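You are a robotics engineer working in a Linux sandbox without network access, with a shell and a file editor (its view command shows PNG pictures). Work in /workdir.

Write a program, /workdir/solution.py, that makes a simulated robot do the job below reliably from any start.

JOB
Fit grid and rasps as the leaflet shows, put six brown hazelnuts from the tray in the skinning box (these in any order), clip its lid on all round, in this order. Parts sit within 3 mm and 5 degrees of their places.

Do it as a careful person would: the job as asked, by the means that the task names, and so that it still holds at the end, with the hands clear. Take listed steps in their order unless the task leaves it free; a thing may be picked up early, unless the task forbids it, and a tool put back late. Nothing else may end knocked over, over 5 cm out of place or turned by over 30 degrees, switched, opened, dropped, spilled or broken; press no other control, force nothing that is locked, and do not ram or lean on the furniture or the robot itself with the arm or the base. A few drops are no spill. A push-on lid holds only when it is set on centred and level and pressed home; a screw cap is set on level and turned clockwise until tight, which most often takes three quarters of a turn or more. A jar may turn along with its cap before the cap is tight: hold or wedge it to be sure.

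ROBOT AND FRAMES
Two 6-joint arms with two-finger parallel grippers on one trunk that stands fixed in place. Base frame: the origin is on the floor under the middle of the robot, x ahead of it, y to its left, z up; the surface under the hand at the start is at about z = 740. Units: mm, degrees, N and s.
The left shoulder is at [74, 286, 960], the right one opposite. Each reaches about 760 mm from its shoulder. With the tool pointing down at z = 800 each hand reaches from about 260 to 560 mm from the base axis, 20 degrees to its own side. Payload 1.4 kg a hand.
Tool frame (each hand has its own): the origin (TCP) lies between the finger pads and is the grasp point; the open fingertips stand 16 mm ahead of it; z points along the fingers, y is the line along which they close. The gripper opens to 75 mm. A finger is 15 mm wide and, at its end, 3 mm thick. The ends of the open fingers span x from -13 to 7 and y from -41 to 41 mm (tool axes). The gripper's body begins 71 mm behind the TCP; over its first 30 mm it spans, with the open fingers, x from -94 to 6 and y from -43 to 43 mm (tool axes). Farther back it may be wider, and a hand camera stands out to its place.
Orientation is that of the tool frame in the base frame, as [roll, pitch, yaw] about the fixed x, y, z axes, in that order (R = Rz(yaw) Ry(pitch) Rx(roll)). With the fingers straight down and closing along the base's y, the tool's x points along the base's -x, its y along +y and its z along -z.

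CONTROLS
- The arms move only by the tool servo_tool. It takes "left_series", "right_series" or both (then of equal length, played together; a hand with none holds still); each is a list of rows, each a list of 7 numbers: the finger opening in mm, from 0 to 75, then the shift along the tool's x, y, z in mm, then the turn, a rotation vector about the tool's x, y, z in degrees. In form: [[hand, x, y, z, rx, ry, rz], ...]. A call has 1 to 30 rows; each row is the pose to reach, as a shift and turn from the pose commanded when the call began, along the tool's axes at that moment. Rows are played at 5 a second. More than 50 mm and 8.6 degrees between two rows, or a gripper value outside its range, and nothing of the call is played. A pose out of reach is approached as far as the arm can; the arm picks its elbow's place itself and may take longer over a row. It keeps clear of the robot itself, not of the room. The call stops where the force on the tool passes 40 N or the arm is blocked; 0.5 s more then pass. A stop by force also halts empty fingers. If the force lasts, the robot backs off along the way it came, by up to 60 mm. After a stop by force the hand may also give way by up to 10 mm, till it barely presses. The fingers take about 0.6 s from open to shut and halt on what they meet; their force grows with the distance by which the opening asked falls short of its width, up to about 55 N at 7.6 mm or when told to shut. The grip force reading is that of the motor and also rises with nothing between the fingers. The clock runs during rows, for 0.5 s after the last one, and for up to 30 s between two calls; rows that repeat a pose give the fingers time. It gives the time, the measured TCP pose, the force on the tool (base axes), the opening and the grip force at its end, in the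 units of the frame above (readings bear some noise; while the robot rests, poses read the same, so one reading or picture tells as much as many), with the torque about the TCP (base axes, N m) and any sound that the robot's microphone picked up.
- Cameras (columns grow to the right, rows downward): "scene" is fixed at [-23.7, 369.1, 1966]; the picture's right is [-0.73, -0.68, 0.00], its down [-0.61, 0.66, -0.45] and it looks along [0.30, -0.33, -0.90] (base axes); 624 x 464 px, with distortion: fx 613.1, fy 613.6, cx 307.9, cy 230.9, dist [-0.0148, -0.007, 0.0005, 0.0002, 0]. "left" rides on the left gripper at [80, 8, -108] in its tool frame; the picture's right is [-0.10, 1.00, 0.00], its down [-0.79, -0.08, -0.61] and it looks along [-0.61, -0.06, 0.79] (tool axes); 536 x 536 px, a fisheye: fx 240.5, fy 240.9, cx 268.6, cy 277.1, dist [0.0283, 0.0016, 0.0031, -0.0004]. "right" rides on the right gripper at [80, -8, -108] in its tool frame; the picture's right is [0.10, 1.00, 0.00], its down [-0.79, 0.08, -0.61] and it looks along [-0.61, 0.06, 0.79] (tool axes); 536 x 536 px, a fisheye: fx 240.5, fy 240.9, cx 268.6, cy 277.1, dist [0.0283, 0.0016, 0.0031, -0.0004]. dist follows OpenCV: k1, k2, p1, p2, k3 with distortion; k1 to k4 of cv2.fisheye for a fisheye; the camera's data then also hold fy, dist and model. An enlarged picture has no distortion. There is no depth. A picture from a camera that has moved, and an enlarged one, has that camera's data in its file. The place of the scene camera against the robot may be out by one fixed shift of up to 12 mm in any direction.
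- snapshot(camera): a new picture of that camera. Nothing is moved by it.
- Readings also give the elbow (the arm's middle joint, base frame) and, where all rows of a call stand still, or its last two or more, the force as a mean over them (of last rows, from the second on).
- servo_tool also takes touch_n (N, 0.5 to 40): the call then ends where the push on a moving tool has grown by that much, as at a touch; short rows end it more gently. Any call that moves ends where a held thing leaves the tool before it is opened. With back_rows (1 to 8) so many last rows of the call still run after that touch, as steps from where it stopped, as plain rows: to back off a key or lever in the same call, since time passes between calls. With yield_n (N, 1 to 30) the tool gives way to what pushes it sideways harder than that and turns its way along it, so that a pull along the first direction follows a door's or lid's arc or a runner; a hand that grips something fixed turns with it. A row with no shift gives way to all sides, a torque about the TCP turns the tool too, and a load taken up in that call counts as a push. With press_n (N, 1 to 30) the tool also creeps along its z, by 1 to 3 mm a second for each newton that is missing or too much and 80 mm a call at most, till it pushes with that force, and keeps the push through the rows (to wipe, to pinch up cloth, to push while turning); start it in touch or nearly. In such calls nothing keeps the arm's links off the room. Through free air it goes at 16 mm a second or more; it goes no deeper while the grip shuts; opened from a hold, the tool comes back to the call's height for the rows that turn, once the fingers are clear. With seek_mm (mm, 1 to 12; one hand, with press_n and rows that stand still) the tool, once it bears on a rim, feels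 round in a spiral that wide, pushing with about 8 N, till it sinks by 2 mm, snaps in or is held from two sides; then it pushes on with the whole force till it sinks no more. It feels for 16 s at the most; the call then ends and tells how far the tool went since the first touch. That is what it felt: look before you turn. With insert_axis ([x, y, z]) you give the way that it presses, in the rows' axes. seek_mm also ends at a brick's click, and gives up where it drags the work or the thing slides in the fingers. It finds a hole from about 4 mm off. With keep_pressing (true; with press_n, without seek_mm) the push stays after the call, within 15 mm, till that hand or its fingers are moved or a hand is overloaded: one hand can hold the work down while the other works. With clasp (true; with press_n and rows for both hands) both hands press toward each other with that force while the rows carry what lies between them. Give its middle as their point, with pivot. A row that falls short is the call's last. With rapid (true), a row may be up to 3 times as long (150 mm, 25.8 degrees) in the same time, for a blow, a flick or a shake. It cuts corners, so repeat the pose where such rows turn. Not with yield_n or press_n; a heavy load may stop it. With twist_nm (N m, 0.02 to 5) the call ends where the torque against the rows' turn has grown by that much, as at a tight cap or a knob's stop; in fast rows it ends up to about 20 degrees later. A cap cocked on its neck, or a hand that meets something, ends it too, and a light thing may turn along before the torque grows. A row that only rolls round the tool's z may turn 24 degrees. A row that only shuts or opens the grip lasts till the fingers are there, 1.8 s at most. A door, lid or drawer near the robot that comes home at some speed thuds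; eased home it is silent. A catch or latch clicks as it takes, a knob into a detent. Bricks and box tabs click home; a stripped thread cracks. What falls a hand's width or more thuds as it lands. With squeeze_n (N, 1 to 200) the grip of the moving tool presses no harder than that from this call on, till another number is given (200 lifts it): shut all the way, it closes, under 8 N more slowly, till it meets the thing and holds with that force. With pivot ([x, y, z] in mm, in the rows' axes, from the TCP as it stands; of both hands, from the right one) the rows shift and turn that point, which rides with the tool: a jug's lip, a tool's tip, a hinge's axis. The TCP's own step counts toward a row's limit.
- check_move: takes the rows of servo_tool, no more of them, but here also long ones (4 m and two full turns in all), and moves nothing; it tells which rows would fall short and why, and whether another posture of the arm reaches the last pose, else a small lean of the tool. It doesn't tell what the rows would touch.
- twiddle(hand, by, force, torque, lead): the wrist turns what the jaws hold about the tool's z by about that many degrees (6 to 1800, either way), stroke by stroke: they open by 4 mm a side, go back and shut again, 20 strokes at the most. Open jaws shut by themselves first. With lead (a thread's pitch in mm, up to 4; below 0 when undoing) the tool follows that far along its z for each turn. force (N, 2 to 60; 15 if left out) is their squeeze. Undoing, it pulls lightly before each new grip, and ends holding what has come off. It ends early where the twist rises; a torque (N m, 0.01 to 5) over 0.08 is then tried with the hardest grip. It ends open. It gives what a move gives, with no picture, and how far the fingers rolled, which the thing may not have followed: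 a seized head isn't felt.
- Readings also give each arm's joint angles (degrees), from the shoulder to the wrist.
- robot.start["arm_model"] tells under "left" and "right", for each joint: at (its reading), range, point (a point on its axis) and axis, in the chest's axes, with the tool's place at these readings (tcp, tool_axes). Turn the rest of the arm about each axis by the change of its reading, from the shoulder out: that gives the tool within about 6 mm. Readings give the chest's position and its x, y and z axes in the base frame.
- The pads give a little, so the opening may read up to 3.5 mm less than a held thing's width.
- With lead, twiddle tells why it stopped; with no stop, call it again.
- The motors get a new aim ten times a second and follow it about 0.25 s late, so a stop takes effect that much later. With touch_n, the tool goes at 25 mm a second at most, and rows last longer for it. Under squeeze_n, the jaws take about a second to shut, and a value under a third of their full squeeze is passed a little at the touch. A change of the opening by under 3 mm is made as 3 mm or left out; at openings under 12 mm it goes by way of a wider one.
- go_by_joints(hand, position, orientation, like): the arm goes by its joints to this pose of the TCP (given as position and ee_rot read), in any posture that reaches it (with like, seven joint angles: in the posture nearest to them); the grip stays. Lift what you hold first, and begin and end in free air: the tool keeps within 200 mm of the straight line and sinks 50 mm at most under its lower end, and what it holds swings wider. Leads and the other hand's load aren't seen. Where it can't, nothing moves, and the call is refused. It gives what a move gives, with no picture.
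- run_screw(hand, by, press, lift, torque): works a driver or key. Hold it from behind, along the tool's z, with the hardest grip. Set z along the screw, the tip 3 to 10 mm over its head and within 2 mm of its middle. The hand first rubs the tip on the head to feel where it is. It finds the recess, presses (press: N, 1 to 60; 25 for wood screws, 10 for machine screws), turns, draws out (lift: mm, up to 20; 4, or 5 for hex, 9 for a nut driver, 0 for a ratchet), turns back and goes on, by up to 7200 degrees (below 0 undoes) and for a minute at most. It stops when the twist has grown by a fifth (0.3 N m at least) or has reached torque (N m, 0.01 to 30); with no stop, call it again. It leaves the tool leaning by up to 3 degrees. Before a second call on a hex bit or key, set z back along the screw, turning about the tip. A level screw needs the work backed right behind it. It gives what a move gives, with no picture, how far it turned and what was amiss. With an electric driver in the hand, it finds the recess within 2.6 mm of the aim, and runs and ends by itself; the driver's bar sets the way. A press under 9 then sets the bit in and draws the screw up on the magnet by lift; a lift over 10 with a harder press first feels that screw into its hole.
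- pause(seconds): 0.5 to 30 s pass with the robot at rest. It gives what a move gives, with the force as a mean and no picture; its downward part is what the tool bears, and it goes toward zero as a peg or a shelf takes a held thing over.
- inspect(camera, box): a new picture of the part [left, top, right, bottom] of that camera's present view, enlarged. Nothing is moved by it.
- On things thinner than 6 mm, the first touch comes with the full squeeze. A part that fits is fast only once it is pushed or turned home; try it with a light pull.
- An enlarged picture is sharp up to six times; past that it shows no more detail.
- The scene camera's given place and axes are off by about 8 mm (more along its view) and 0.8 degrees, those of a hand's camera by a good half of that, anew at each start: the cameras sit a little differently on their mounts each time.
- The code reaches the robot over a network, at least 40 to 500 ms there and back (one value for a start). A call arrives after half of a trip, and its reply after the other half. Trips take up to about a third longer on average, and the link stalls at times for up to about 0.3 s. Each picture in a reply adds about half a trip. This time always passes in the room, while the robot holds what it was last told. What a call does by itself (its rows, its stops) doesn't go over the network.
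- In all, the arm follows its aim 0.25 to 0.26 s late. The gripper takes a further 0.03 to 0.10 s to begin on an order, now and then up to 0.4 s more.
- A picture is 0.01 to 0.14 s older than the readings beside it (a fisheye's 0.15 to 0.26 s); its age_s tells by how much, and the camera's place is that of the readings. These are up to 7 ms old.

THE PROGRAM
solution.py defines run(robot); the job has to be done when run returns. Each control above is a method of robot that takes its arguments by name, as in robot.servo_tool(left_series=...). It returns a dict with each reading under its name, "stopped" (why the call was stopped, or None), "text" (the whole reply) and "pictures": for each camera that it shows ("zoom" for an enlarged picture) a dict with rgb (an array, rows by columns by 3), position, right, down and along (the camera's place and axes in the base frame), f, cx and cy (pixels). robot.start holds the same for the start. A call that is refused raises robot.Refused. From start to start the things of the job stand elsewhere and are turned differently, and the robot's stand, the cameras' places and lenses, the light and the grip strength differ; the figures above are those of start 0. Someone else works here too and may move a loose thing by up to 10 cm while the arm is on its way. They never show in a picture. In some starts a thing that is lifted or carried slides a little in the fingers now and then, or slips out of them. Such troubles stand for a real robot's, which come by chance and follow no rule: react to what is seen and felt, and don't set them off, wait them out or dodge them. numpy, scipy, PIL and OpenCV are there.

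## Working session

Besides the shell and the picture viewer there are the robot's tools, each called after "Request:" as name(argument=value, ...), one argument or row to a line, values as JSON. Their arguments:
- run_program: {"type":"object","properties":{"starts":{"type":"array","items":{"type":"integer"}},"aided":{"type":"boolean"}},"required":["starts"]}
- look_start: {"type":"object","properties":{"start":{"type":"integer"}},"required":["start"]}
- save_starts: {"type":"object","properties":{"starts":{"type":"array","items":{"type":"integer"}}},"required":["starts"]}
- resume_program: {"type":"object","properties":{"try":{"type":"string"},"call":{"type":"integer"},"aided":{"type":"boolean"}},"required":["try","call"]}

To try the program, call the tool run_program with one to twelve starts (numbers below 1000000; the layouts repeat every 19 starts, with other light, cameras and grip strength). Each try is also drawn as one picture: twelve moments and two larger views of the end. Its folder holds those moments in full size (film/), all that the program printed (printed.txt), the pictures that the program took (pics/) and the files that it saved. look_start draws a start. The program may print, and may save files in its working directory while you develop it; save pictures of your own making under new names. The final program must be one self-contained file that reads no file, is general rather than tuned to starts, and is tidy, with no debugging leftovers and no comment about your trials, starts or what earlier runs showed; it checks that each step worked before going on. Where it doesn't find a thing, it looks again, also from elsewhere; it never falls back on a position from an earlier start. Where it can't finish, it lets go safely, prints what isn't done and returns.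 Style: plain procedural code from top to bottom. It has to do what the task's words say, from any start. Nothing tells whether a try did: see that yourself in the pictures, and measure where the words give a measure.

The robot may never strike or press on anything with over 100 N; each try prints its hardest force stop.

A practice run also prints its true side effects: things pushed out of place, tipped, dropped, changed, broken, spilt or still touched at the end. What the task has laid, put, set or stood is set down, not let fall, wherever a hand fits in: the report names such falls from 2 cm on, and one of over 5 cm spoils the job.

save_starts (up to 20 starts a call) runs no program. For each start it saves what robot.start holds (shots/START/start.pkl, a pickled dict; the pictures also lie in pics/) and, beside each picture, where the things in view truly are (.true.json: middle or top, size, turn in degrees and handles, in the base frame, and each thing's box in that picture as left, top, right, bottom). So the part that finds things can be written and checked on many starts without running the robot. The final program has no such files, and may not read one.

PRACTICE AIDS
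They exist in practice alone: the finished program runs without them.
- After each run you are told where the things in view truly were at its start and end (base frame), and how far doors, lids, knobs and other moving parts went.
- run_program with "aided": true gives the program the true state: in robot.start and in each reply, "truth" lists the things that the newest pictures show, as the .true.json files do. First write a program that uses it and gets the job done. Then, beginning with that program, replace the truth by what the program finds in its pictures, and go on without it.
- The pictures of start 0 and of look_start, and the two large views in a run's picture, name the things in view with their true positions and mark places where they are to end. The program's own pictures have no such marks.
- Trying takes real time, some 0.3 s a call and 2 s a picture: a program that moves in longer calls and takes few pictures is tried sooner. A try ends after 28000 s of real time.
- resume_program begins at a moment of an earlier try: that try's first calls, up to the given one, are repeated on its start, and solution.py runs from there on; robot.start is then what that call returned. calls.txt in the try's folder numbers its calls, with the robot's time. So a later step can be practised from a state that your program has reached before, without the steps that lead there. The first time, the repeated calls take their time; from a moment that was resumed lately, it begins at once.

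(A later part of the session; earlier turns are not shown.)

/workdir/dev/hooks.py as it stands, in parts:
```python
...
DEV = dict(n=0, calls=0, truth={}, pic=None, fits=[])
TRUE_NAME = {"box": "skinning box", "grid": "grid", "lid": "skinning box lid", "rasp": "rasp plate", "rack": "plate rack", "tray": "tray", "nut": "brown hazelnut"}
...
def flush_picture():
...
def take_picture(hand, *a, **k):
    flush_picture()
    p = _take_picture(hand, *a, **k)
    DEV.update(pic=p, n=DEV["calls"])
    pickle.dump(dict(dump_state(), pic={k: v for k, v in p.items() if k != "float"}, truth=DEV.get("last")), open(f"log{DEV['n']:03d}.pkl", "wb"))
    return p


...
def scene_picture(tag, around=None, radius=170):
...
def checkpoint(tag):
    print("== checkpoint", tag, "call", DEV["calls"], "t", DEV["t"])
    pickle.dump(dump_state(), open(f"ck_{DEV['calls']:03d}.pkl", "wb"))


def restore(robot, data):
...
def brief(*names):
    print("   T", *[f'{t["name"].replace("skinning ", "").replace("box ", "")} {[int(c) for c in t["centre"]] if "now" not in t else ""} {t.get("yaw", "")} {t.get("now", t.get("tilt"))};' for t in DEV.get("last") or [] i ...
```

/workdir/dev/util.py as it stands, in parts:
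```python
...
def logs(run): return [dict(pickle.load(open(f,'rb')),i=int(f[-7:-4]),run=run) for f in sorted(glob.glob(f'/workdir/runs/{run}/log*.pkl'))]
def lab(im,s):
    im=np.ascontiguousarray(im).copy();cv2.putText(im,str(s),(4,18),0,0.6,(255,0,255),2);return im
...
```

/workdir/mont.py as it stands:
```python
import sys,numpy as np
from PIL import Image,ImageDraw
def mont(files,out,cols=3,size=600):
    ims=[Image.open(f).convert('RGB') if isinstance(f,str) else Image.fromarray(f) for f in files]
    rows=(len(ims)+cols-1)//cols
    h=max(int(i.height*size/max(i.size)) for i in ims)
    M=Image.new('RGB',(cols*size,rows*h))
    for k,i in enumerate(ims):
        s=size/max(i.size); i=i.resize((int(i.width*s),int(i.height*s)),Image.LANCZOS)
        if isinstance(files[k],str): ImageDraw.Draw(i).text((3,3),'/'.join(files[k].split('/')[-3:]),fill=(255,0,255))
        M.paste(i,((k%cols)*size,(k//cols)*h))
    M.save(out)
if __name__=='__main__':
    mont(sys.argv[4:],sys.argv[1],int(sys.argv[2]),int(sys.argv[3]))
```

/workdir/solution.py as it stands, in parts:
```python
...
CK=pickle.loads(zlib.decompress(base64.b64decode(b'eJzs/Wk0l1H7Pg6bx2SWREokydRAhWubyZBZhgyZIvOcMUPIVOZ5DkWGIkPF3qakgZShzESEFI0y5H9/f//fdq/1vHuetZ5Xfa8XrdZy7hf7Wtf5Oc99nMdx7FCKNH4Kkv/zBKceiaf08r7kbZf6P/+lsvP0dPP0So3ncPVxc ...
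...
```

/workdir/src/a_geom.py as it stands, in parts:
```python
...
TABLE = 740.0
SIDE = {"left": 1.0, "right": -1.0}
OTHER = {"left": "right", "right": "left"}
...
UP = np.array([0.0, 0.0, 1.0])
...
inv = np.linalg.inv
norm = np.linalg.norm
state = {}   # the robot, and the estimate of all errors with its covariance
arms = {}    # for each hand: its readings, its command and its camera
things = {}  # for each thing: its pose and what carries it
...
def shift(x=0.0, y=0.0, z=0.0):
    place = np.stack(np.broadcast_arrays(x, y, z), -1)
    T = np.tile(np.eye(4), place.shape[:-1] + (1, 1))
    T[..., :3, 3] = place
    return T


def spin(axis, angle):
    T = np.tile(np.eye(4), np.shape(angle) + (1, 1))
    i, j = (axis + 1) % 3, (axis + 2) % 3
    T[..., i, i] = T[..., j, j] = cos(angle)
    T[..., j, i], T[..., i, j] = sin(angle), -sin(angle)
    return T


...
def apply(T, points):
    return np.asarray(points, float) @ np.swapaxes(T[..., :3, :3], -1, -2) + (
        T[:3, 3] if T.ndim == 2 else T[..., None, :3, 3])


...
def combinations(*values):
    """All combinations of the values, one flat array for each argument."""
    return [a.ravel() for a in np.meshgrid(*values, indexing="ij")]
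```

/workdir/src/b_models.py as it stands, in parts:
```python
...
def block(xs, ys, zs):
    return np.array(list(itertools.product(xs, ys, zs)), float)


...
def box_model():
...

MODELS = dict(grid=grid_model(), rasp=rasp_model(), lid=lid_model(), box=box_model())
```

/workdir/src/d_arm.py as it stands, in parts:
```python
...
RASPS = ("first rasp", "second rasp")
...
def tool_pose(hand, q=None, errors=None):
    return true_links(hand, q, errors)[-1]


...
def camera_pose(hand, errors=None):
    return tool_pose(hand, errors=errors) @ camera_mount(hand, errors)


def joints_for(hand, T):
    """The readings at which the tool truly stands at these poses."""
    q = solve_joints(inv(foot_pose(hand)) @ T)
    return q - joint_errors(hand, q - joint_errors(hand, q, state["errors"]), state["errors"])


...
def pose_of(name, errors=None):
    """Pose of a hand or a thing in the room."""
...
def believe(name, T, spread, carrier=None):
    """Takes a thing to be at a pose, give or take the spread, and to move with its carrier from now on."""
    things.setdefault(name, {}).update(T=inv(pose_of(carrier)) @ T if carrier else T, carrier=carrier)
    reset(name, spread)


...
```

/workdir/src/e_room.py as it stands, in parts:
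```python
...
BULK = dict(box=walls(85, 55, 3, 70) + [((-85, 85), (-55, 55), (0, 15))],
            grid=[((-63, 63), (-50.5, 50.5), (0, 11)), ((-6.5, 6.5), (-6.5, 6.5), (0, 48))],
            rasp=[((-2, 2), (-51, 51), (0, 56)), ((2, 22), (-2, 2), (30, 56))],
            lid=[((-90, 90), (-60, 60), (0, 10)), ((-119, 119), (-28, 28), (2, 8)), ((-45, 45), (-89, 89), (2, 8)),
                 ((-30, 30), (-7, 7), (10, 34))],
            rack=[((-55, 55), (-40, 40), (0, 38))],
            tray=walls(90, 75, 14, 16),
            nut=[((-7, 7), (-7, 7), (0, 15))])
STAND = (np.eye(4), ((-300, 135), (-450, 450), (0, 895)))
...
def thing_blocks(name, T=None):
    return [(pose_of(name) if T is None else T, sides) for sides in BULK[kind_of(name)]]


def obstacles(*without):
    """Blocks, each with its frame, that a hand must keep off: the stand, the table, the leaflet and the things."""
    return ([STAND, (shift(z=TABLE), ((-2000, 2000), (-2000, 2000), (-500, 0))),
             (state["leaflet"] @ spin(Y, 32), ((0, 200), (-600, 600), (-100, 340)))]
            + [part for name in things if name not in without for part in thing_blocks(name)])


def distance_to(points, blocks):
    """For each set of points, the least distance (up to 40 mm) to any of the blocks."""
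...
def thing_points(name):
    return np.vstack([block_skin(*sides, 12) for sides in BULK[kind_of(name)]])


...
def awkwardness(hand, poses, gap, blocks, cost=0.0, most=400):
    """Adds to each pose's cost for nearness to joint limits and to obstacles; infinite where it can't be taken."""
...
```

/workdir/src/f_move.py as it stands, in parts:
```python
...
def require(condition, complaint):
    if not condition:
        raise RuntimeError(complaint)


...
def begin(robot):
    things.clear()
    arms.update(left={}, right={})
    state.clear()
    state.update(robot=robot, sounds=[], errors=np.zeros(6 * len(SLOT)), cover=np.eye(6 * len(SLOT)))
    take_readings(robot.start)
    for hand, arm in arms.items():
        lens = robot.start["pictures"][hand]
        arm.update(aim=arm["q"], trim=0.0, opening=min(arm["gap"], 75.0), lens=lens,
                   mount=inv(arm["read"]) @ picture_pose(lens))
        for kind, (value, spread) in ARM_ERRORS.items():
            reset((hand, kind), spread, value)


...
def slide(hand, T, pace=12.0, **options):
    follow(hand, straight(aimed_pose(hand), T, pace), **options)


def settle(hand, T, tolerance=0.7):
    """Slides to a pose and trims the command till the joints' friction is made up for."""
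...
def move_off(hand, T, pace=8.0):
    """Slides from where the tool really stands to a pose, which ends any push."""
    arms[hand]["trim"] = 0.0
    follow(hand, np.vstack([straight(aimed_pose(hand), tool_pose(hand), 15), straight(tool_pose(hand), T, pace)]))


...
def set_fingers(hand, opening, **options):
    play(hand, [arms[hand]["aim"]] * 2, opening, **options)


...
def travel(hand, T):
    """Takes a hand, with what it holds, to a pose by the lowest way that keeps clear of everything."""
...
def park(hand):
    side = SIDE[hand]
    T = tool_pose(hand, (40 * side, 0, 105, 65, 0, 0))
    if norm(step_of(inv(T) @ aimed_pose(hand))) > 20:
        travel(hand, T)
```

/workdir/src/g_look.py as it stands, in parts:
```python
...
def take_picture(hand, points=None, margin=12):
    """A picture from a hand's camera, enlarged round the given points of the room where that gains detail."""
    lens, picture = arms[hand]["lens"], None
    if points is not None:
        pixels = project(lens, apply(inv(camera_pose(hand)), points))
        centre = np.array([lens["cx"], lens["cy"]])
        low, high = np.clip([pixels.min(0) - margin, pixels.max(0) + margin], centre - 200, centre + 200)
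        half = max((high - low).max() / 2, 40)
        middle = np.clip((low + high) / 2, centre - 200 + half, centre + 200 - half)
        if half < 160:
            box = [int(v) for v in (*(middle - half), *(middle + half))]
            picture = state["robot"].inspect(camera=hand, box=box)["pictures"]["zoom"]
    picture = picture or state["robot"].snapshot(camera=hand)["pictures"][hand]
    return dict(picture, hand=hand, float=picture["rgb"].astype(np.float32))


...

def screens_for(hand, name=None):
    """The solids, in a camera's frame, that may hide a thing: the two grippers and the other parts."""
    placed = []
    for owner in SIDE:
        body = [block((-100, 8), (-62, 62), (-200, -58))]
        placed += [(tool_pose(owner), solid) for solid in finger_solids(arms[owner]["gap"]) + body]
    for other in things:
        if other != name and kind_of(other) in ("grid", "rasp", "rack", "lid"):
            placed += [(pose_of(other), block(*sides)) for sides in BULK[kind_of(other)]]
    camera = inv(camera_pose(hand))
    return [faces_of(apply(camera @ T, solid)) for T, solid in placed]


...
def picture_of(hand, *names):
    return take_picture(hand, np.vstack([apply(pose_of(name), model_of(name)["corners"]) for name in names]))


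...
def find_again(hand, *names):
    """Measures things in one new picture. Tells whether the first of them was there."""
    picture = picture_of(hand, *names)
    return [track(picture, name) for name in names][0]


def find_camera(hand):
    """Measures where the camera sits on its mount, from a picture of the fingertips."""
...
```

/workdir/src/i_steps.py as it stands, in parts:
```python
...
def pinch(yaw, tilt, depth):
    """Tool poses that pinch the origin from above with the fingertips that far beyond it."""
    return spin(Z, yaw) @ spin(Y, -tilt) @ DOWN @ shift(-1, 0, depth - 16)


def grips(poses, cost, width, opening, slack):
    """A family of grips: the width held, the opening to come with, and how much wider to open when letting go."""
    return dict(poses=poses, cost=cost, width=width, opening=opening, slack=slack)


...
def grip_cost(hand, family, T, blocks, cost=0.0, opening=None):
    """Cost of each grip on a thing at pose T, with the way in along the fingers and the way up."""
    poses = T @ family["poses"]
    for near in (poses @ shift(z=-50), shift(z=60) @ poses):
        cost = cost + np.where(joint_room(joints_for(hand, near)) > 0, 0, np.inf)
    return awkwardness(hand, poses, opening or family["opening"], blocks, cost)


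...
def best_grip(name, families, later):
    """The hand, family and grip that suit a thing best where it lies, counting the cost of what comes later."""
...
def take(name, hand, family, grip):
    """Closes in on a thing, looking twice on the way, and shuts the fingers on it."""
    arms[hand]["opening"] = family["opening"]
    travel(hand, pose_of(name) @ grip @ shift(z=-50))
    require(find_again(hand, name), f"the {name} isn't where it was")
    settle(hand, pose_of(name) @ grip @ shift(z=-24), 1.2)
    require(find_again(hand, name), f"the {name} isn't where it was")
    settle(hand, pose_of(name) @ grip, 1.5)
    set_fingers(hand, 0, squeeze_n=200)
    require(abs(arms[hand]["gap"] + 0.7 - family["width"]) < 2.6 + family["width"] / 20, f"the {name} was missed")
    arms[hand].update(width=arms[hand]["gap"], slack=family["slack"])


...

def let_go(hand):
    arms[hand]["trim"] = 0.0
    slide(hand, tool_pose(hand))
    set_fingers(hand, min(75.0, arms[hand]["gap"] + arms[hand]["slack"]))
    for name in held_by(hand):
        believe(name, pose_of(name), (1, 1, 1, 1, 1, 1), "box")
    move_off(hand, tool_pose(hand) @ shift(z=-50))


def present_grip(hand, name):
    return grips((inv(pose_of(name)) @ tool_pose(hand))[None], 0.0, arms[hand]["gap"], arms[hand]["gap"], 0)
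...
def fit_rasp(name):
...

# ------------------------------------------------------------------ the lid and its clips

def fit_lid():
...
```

View /workdir/v/a.png

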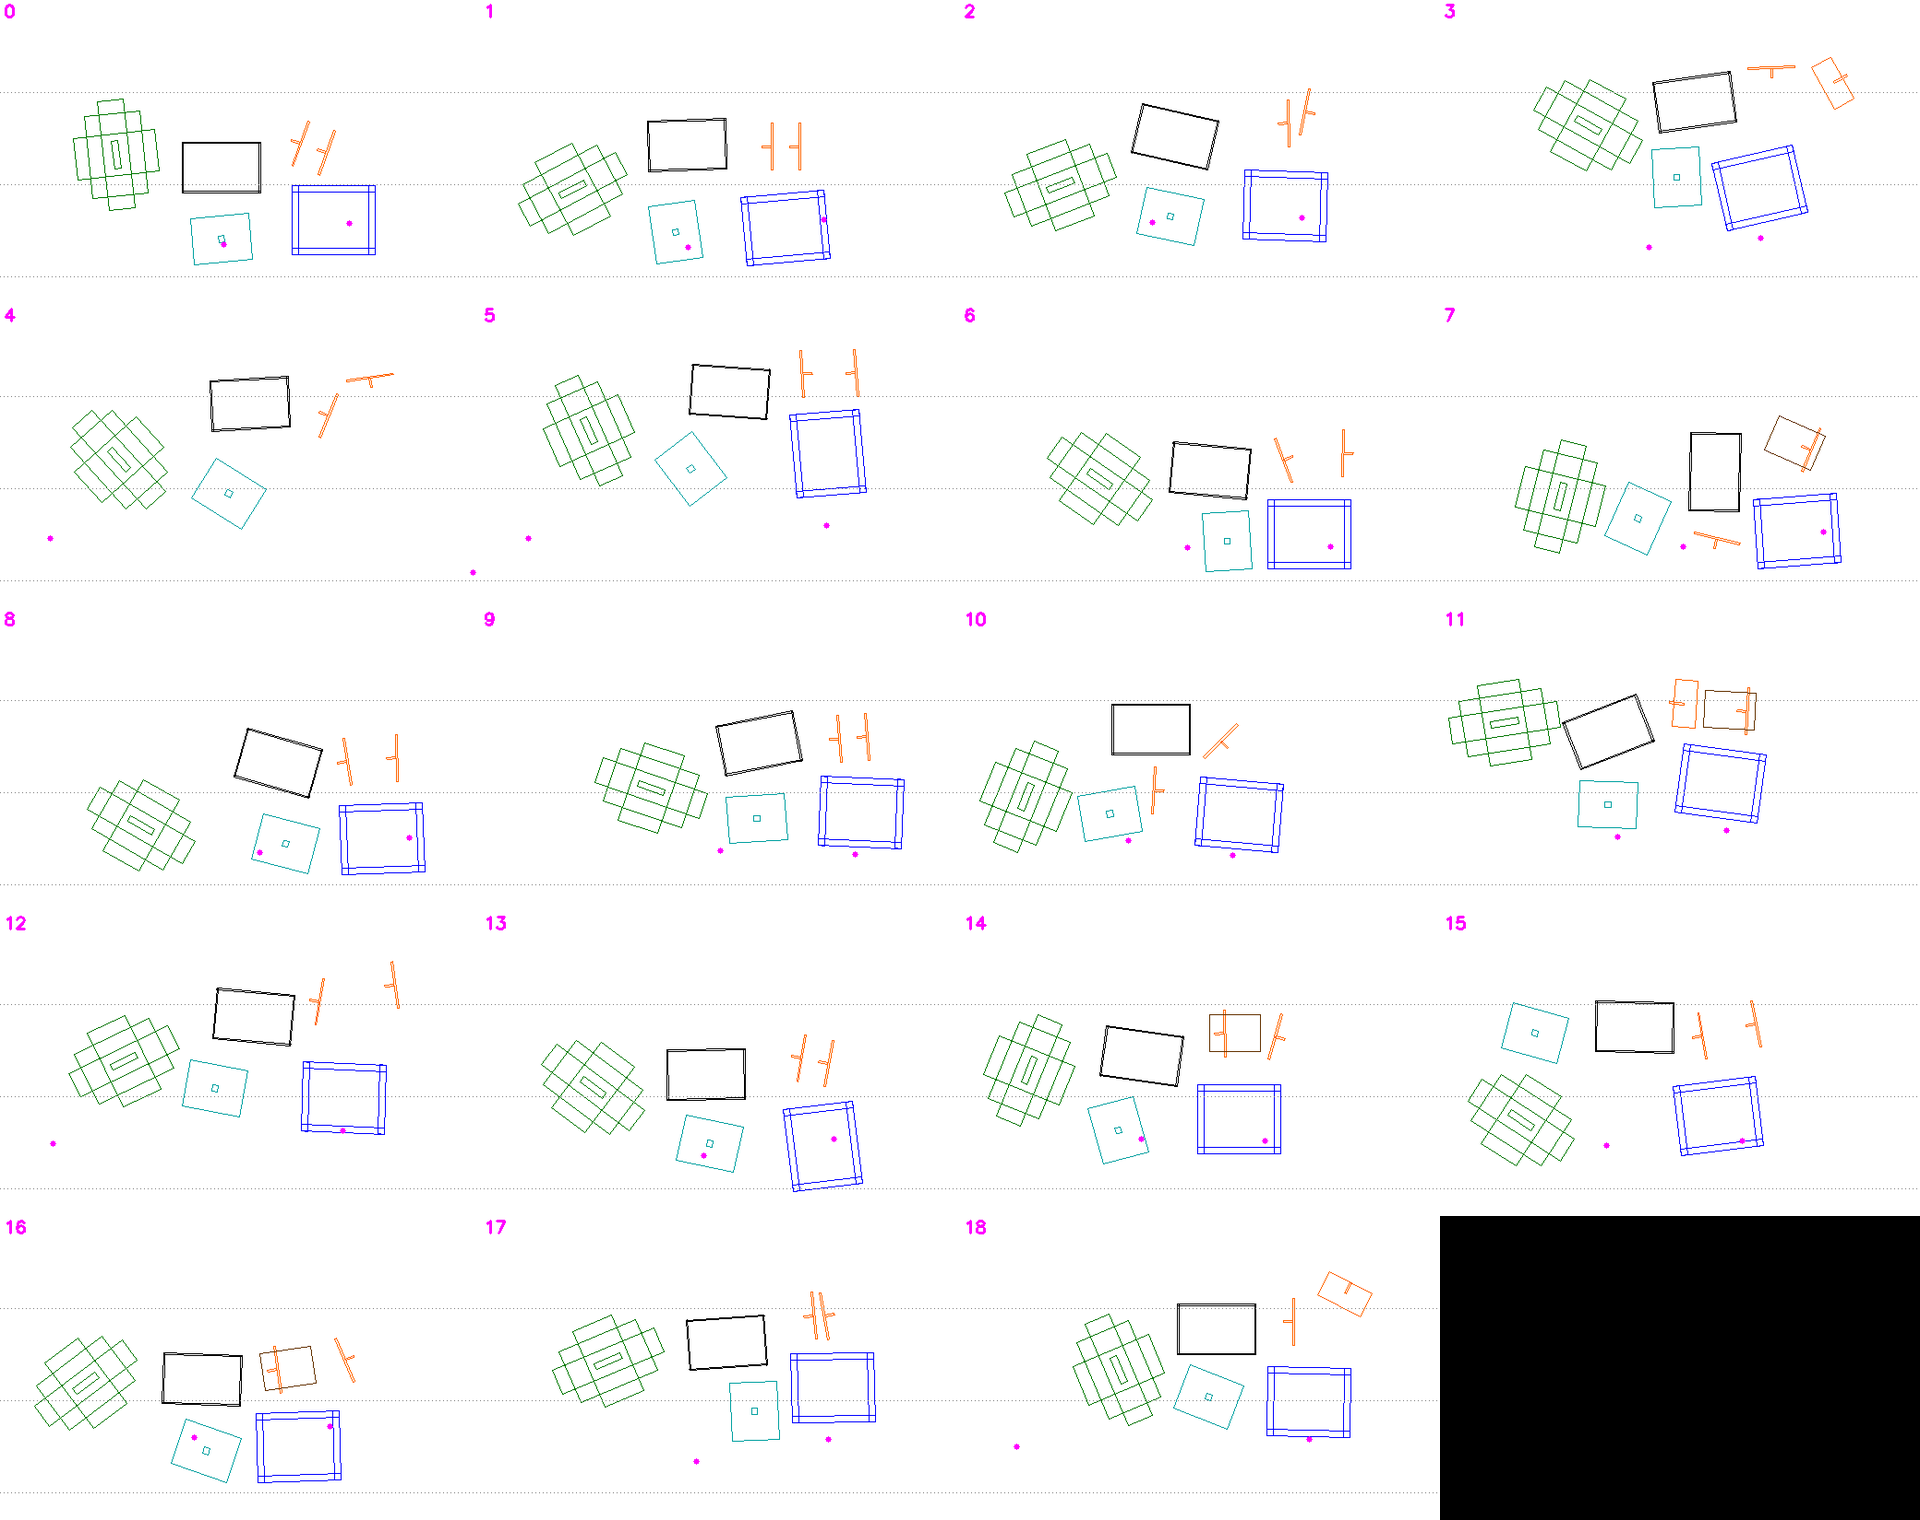

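View /workdir/v/b.png

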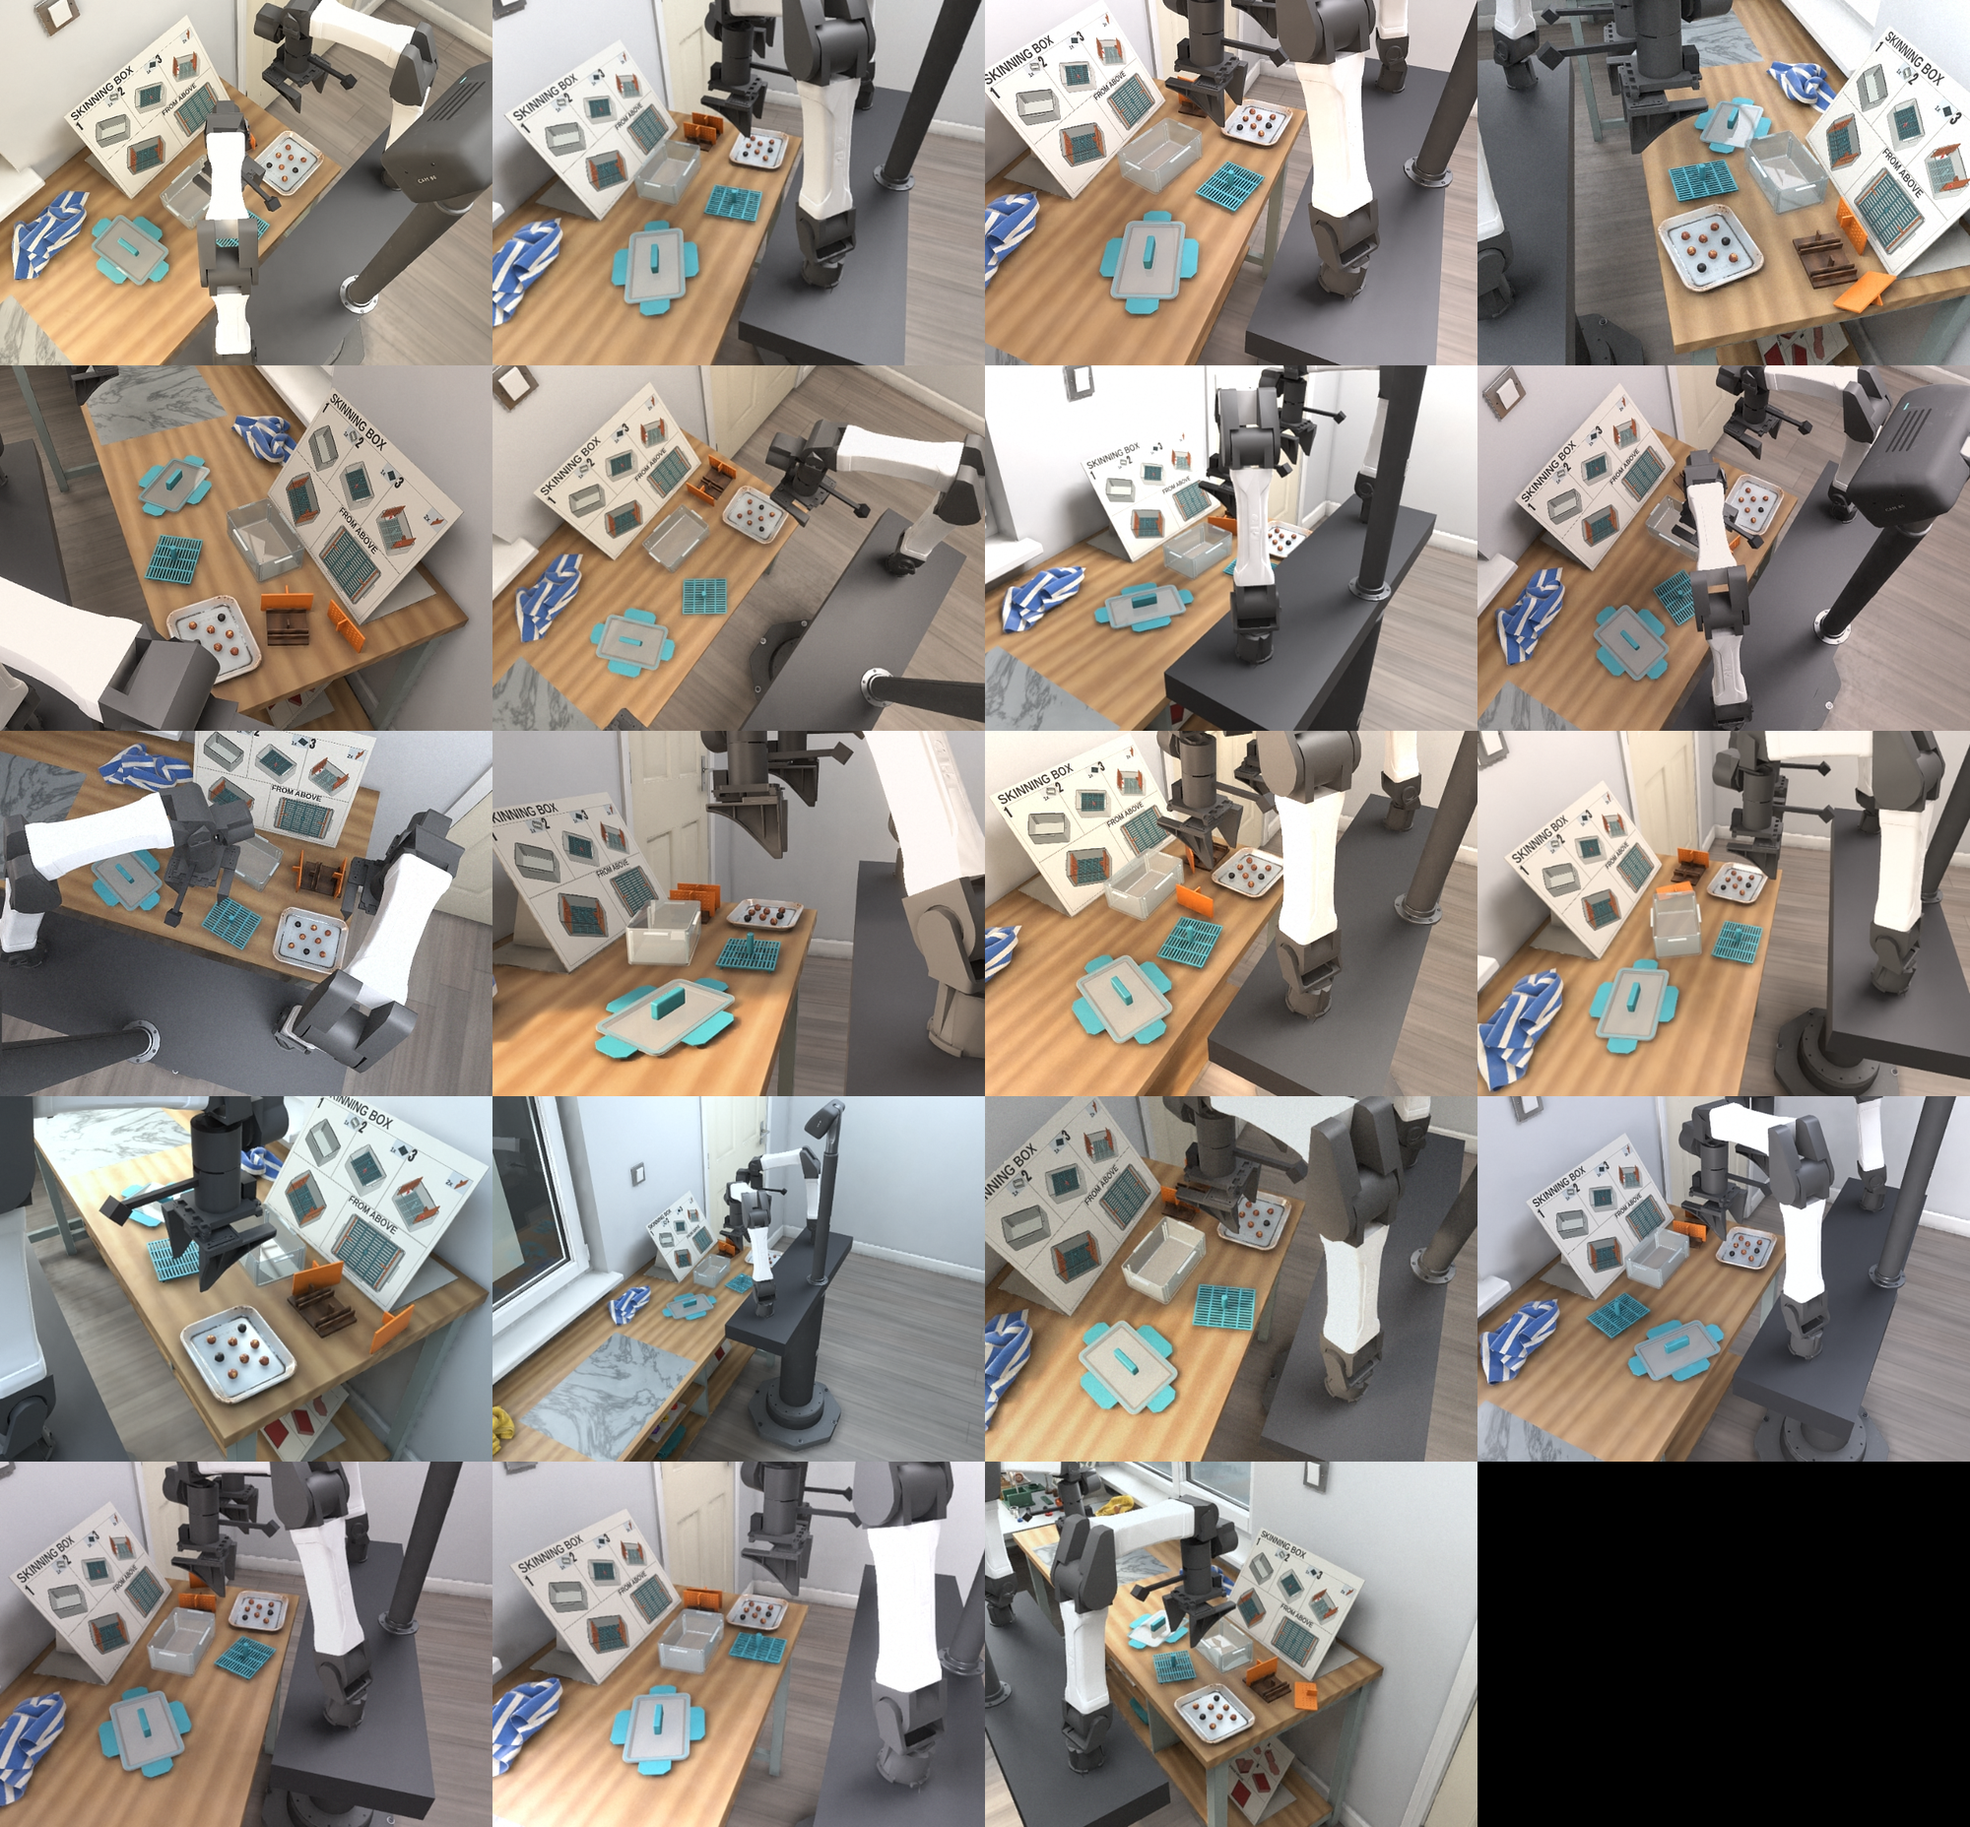

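```bash
cd /workdir/dev && python3 - <<'E'
from util import *
ims=[]
for r in ('004_start9','004_start5','004_start3'):
    for l in logs(r):
        names=[t['name'] for t in l['truth'] if 'box' in t]
        if sum('hazel' in n for n in names)>=6 and 'grid' not in names:
            p=l.get('pic') or l.get('p'); 
            if p is None: print(l.keys());break
            ims.append(lab(p['rgb'],f"{r[-2:]} {l['i']}"))
print(len(ims))
mont(ims[:8],'../v/a.png',4,420)
E
```

```text
0Traceback (most recent call last):
  File "<stdin>", line 11, in <module>
  File "/workdir/mont.py", line 6, in mont
    h=max(int(i.height*size/max(i.size)) for i in ims)
ValueError: max() iterable argument is empty
```

View /workdir/v/a.png

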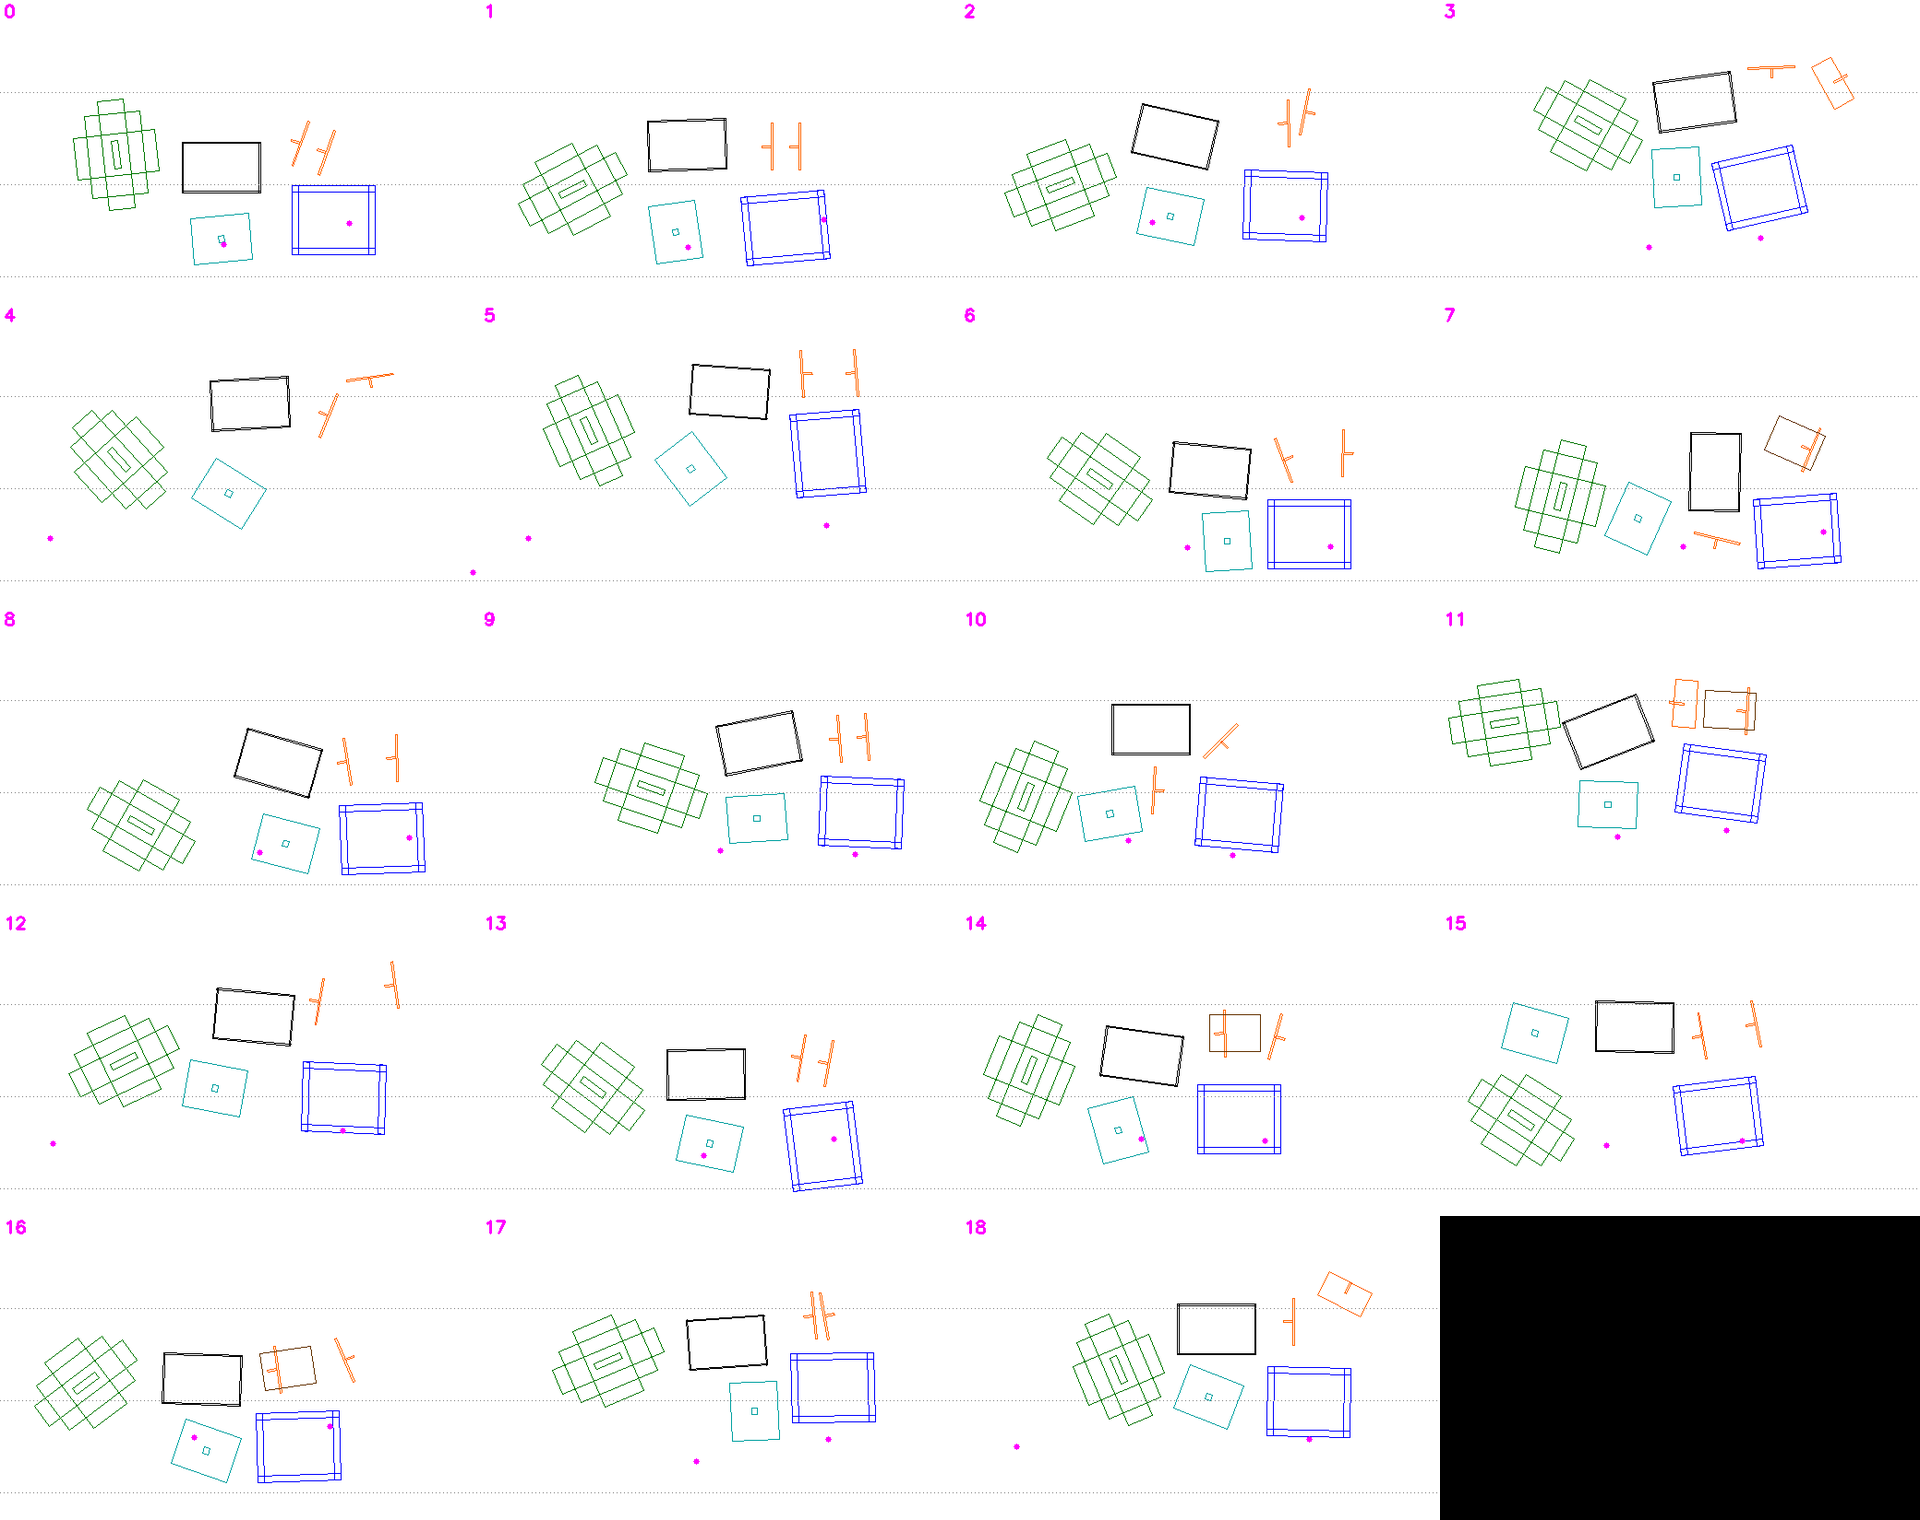

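```bash
cd /workdir && rm v/*.png && python3 - <<'E'
import re
p='src/g_look.py';s=open(p).read()
s=s.replace('''    return dict(picture, hand=hand, float=picture["rgb"].astype(np.float32))''','''    return dict(picture, hand=hand, pose=camera_pose(hand), grippers=screens_for(hand, *things),
                float=picture["rgb"].astype(np.float32))''')
s=s.replace('def screens_for(hand, name=None):','def screens_for(hand, *without):').replace('if other != name and kind_of','if other not in without and kind_of')
s+='''

def view(hand, name, roll=0):
    """Takes a camera close over a thing, with the wrist rolled by about that angle."""
    yaw, tilt, lean, back = combinations(range(0, 360, 15), range(-10, 50, 10), (-20, 0, 20), (110, 140, 200, 280))
    poses = (shift(*pose_of(name)[:2, 3], TABLE + 35) @ pinch(yaw, tilt, 16) @ spin(X, lean) @ shift(-30, 0, -back))
    cost = ((joints_for(hand, poses)[:, 5] - roll) / 30) ** 2 + back / 30
    park(OTHER[hand])
    travel(hand, poses[awkwardness(hand, poses, 75, obstacles(), cost).argmin()])
'''
open(p,'w').write(s)
p='src/e_room.py';s=open(p).read()
s=s.replace('''            + [part for name in things if name not in without for part in thing_blocks(name)])''','''            + [part for name in things if name not in without for part in thing_blocks(name)]
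            + [(shift(*nut), BULK["nut"][0]) for nut in state["nuts"]])''').replace('nut=[((-7, 7), (-7, 7), (0, 15))]','nut=[((-7, 7), (-7, 7), (-7, 7))]')
open(p,'w').write(s)
p='src/f_move.py';s=open(p).read()
s=s.replace('state.update(robot=robot, sounds=[], errors','state.update(robot=robot, sounds=[], nuts=[], leaflet=shift(600, 0, TABLE), errors')
open(p,'w').write(s)
p='src/b_models.py';s=open(p).read()
s=s.replace('box=box_model())','box=box_model(),\n              nut=dict(corners=block((-25, 25), (-25, 25), (0,))))')
open(p,'w').write(s)
p='src/i_steps.py';s=open(p).read()
s=s.replace('shift(z=60) @ poses):','shift(z=90) @ poses):')
s=s.replace('set_fingers(hand, 0, squeeze_n=200)','set_fingers(hand, 0, squeeze_n=20 if name == "nut" else 200)')
s=s.replace('''# ------------------------------------------------------------------ the lid and its clips
''','''# ------------------------------------------------------------------ the nuts

def nut_grips():
    yaw, tilt = combinations(range(0, 360, 15), (0, 10, 20, 30, 40))
    return [grips(pinch(yaw, tilt, 5.5), (tilt / 40) ** 2, 16, 30, 5)]


def nut_spots(hand):
    """Tool poses that set a nut on the grid, and their costs."""
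    x, y, yaw, tilt = combinations(range(-40, 41, 10), range(-30, 31, 10), range(0, 360, 30), (10, 20, 30, 40))
    poses = pose_of("box") @ shift(x, y, 25) @ pinch(yaw, tilt, 5.5)
    blocks = obstacles("nut")
    room = distance_to(poses[:, None, :3, 3] + 5 * UP, blocks)
    return poses, awkwardness(hand, poses, 22, blocks, np.where(room > 11, 0, np.inf), 1000)


def move_nut(place, others, in_the_box):
    believe("nut", shift(*place), np.ones(6))
    state["nuts"] = in_the_box
    later = {hand: nut_spots(hand)[1].min() for hand in SIDE}
    state["nuts"] = others
    hand, *grip = best_grip("nut", nut_grips(), lambda h, family: later[h])
    park(OTHER[hand])
    take("nut", hand, *grip)
    believe("nut", pose_of("nut"), np.ones(6), hand)
    move_off(hand, shift(z=30) @ tool_pose(hand))
    state["nuts"] = in_the_box
    poses, costs = nut_spots(hand)
    spot = inv(pose_of("box")) @ poses[costs.argmin()]
    travel(hand, shift(z=70) @ pose_of("box") @ spot)
    require(arms[hand]["gap"] > 8, "the nut has slipped out")
    require(find_again(hand, "grid", "box"), "the box isn't where it was")
    settle(hand, shift(z=55) @ pose_of("box") @ spot, 1.5)
    slide(hand, pose_of("box") @ spot, 8)
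    let_go(hand, shift(z=70))
    del things["nut"]
    state["nuts"] = []
    return hand


# ------------------------------------------------------------------ the lid and its clips
''')
s=s.replace('def let_go(hand):','def let_go(hand, way=None):').replace('''    move_off(hand, tool_pose(hand) @ shift(z=-50))


def present''','''    move_off(hand, tool_pose(hand) @ shift(z=-50) if way is None else way @ tool_pose(hand))


def present''')
open(p,'w').write(s)
open('src/h_find.py','w').write('''

# ------------------------------------------------------------------ finding the things

def survey_pictures():
    """Pictures of the whole table, from three places with each hand."""
    pictures = []
    for hand, side in SIDE.items():
        park(OTHER[hand])
        arms[hand]["opening"] = 75.0
        for x, y, z, tilt in ((330, 200, 980, 0), (440, 80, 960, 25), (470, 300, 970, 20)):
            travel(hand, shift(x, y * side, z) @ pinch(0, tilt, 16))
            pictures.append(take_picture(hand))
    return pictures
''')
E
cat > dev/x3.py <<'E'


def truth_locate(lists):
    seen = []
    for t in sum(lists, []):
        if "centre" in t and not any(t["name"] == o["name"] and norm(np.subtract(t["centre"], o["centre"])) < 4 for o in seen):
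            seen.append(t)
    k = 0
    for t in seen:
        for name, true in TRUE_NAME.items():
            if t["name"] == true and name != "nut":
                T = shift(*t["centre"][:2], t["foot_top_z"][0]) @ spin(Z, t["yaw"])
                if name == "rasp":
                    name, T, k = RASPS[k], T @ spin(Z, 180) @ shift(-10), k + 1
                believe(name, T, (1, 1, .2, .1, .1, .7))
    P = np.vstack([apply(pose_of(k), thing_points(k)) for k in things])
    state.update(leaflet=shift(pose_of("box")[0, 3] + 110, 0, TABLE), table=ConvexHull(P[:, :2]).equations)
    state["true nuts"] = [(t["name"], np.array(t["centre"])) for t in seen if "hazel" in t["name"]]


_measure2, _take_picture2 = measure, take_picture
LISTS = []


def take_picture(*a, **k):
    p = _take_picture2(*a, **k)
    LISTS.append(DEV["last"])
    return p


def measure(picture, name):
    return True if name == "nut" else _measure2(picture, name)


def setup(robot):
    begin(robot)
    LISTS.append(DEV["last"])
    for h in SIDE:
        find_camera(h)
    survey_pictures()
    truth_locate(LISTS)
    for h in ("right", "left"):
        arms[h]["opening"] = 16
        for name, turn in (("grid", 0), ("box", -60), ("box", 60), ("grid", 30)):
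            view(h, name, turn)
            measure(picture_of(h, name), name)
        find_camera(h)
    survey_pictures()


def nuts():
    left, done = state["true nuts"], []
    view("right", "tray")
    take_picture("right", apply(pose_of("tray"), thing_points("tray")))
    for k, (n, c) in enumerate(list(left)):
        if "brown" in n:
            left = [e for e in left if e[1] is not c]
            h = move_nut(c, [e[1] for e in left], done)
            find_again(h, "grid", "box")
            done = [np.array(t["centre"]) for t in DEV["last"] if "hazel" in t["name"] and t["centre"][2] > 755]
            print("nuts in", len(done))


STEPS = [("grid", fit_grid), ("near", bring_box_near), ("rasp1", lambda: fit_rasp(RASPS[0])), ("rasp2", lambda: fit_rasp(RASPS[1])), ("nuts", nuts), ("lid", fit_lid), ("clips", clip_lid)]


def run(robot):
    import traceback
    try:
        if "CK" in globals():
            restore(robot, CK)
        else:
            setup(robot)
            state["step"] = 0
            checkpoint("calibrated")
        for tag, f in STEPS[state["step"]:]:
            f()
            state["step"] += 1
            brief("box", "grid", "rasp")
            checkpoint(tag)
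        for h in SIDE:
            park(h)
    except Exception:
        print(traceback.format_exc()[-500:])
    scene_picture("end")
    flush_picture()
E
sed -i 's/if k != "float"}/if k not in ("float",)}/' dev/hooks.py
python3 build.py x3
```

```text
(no output)
```

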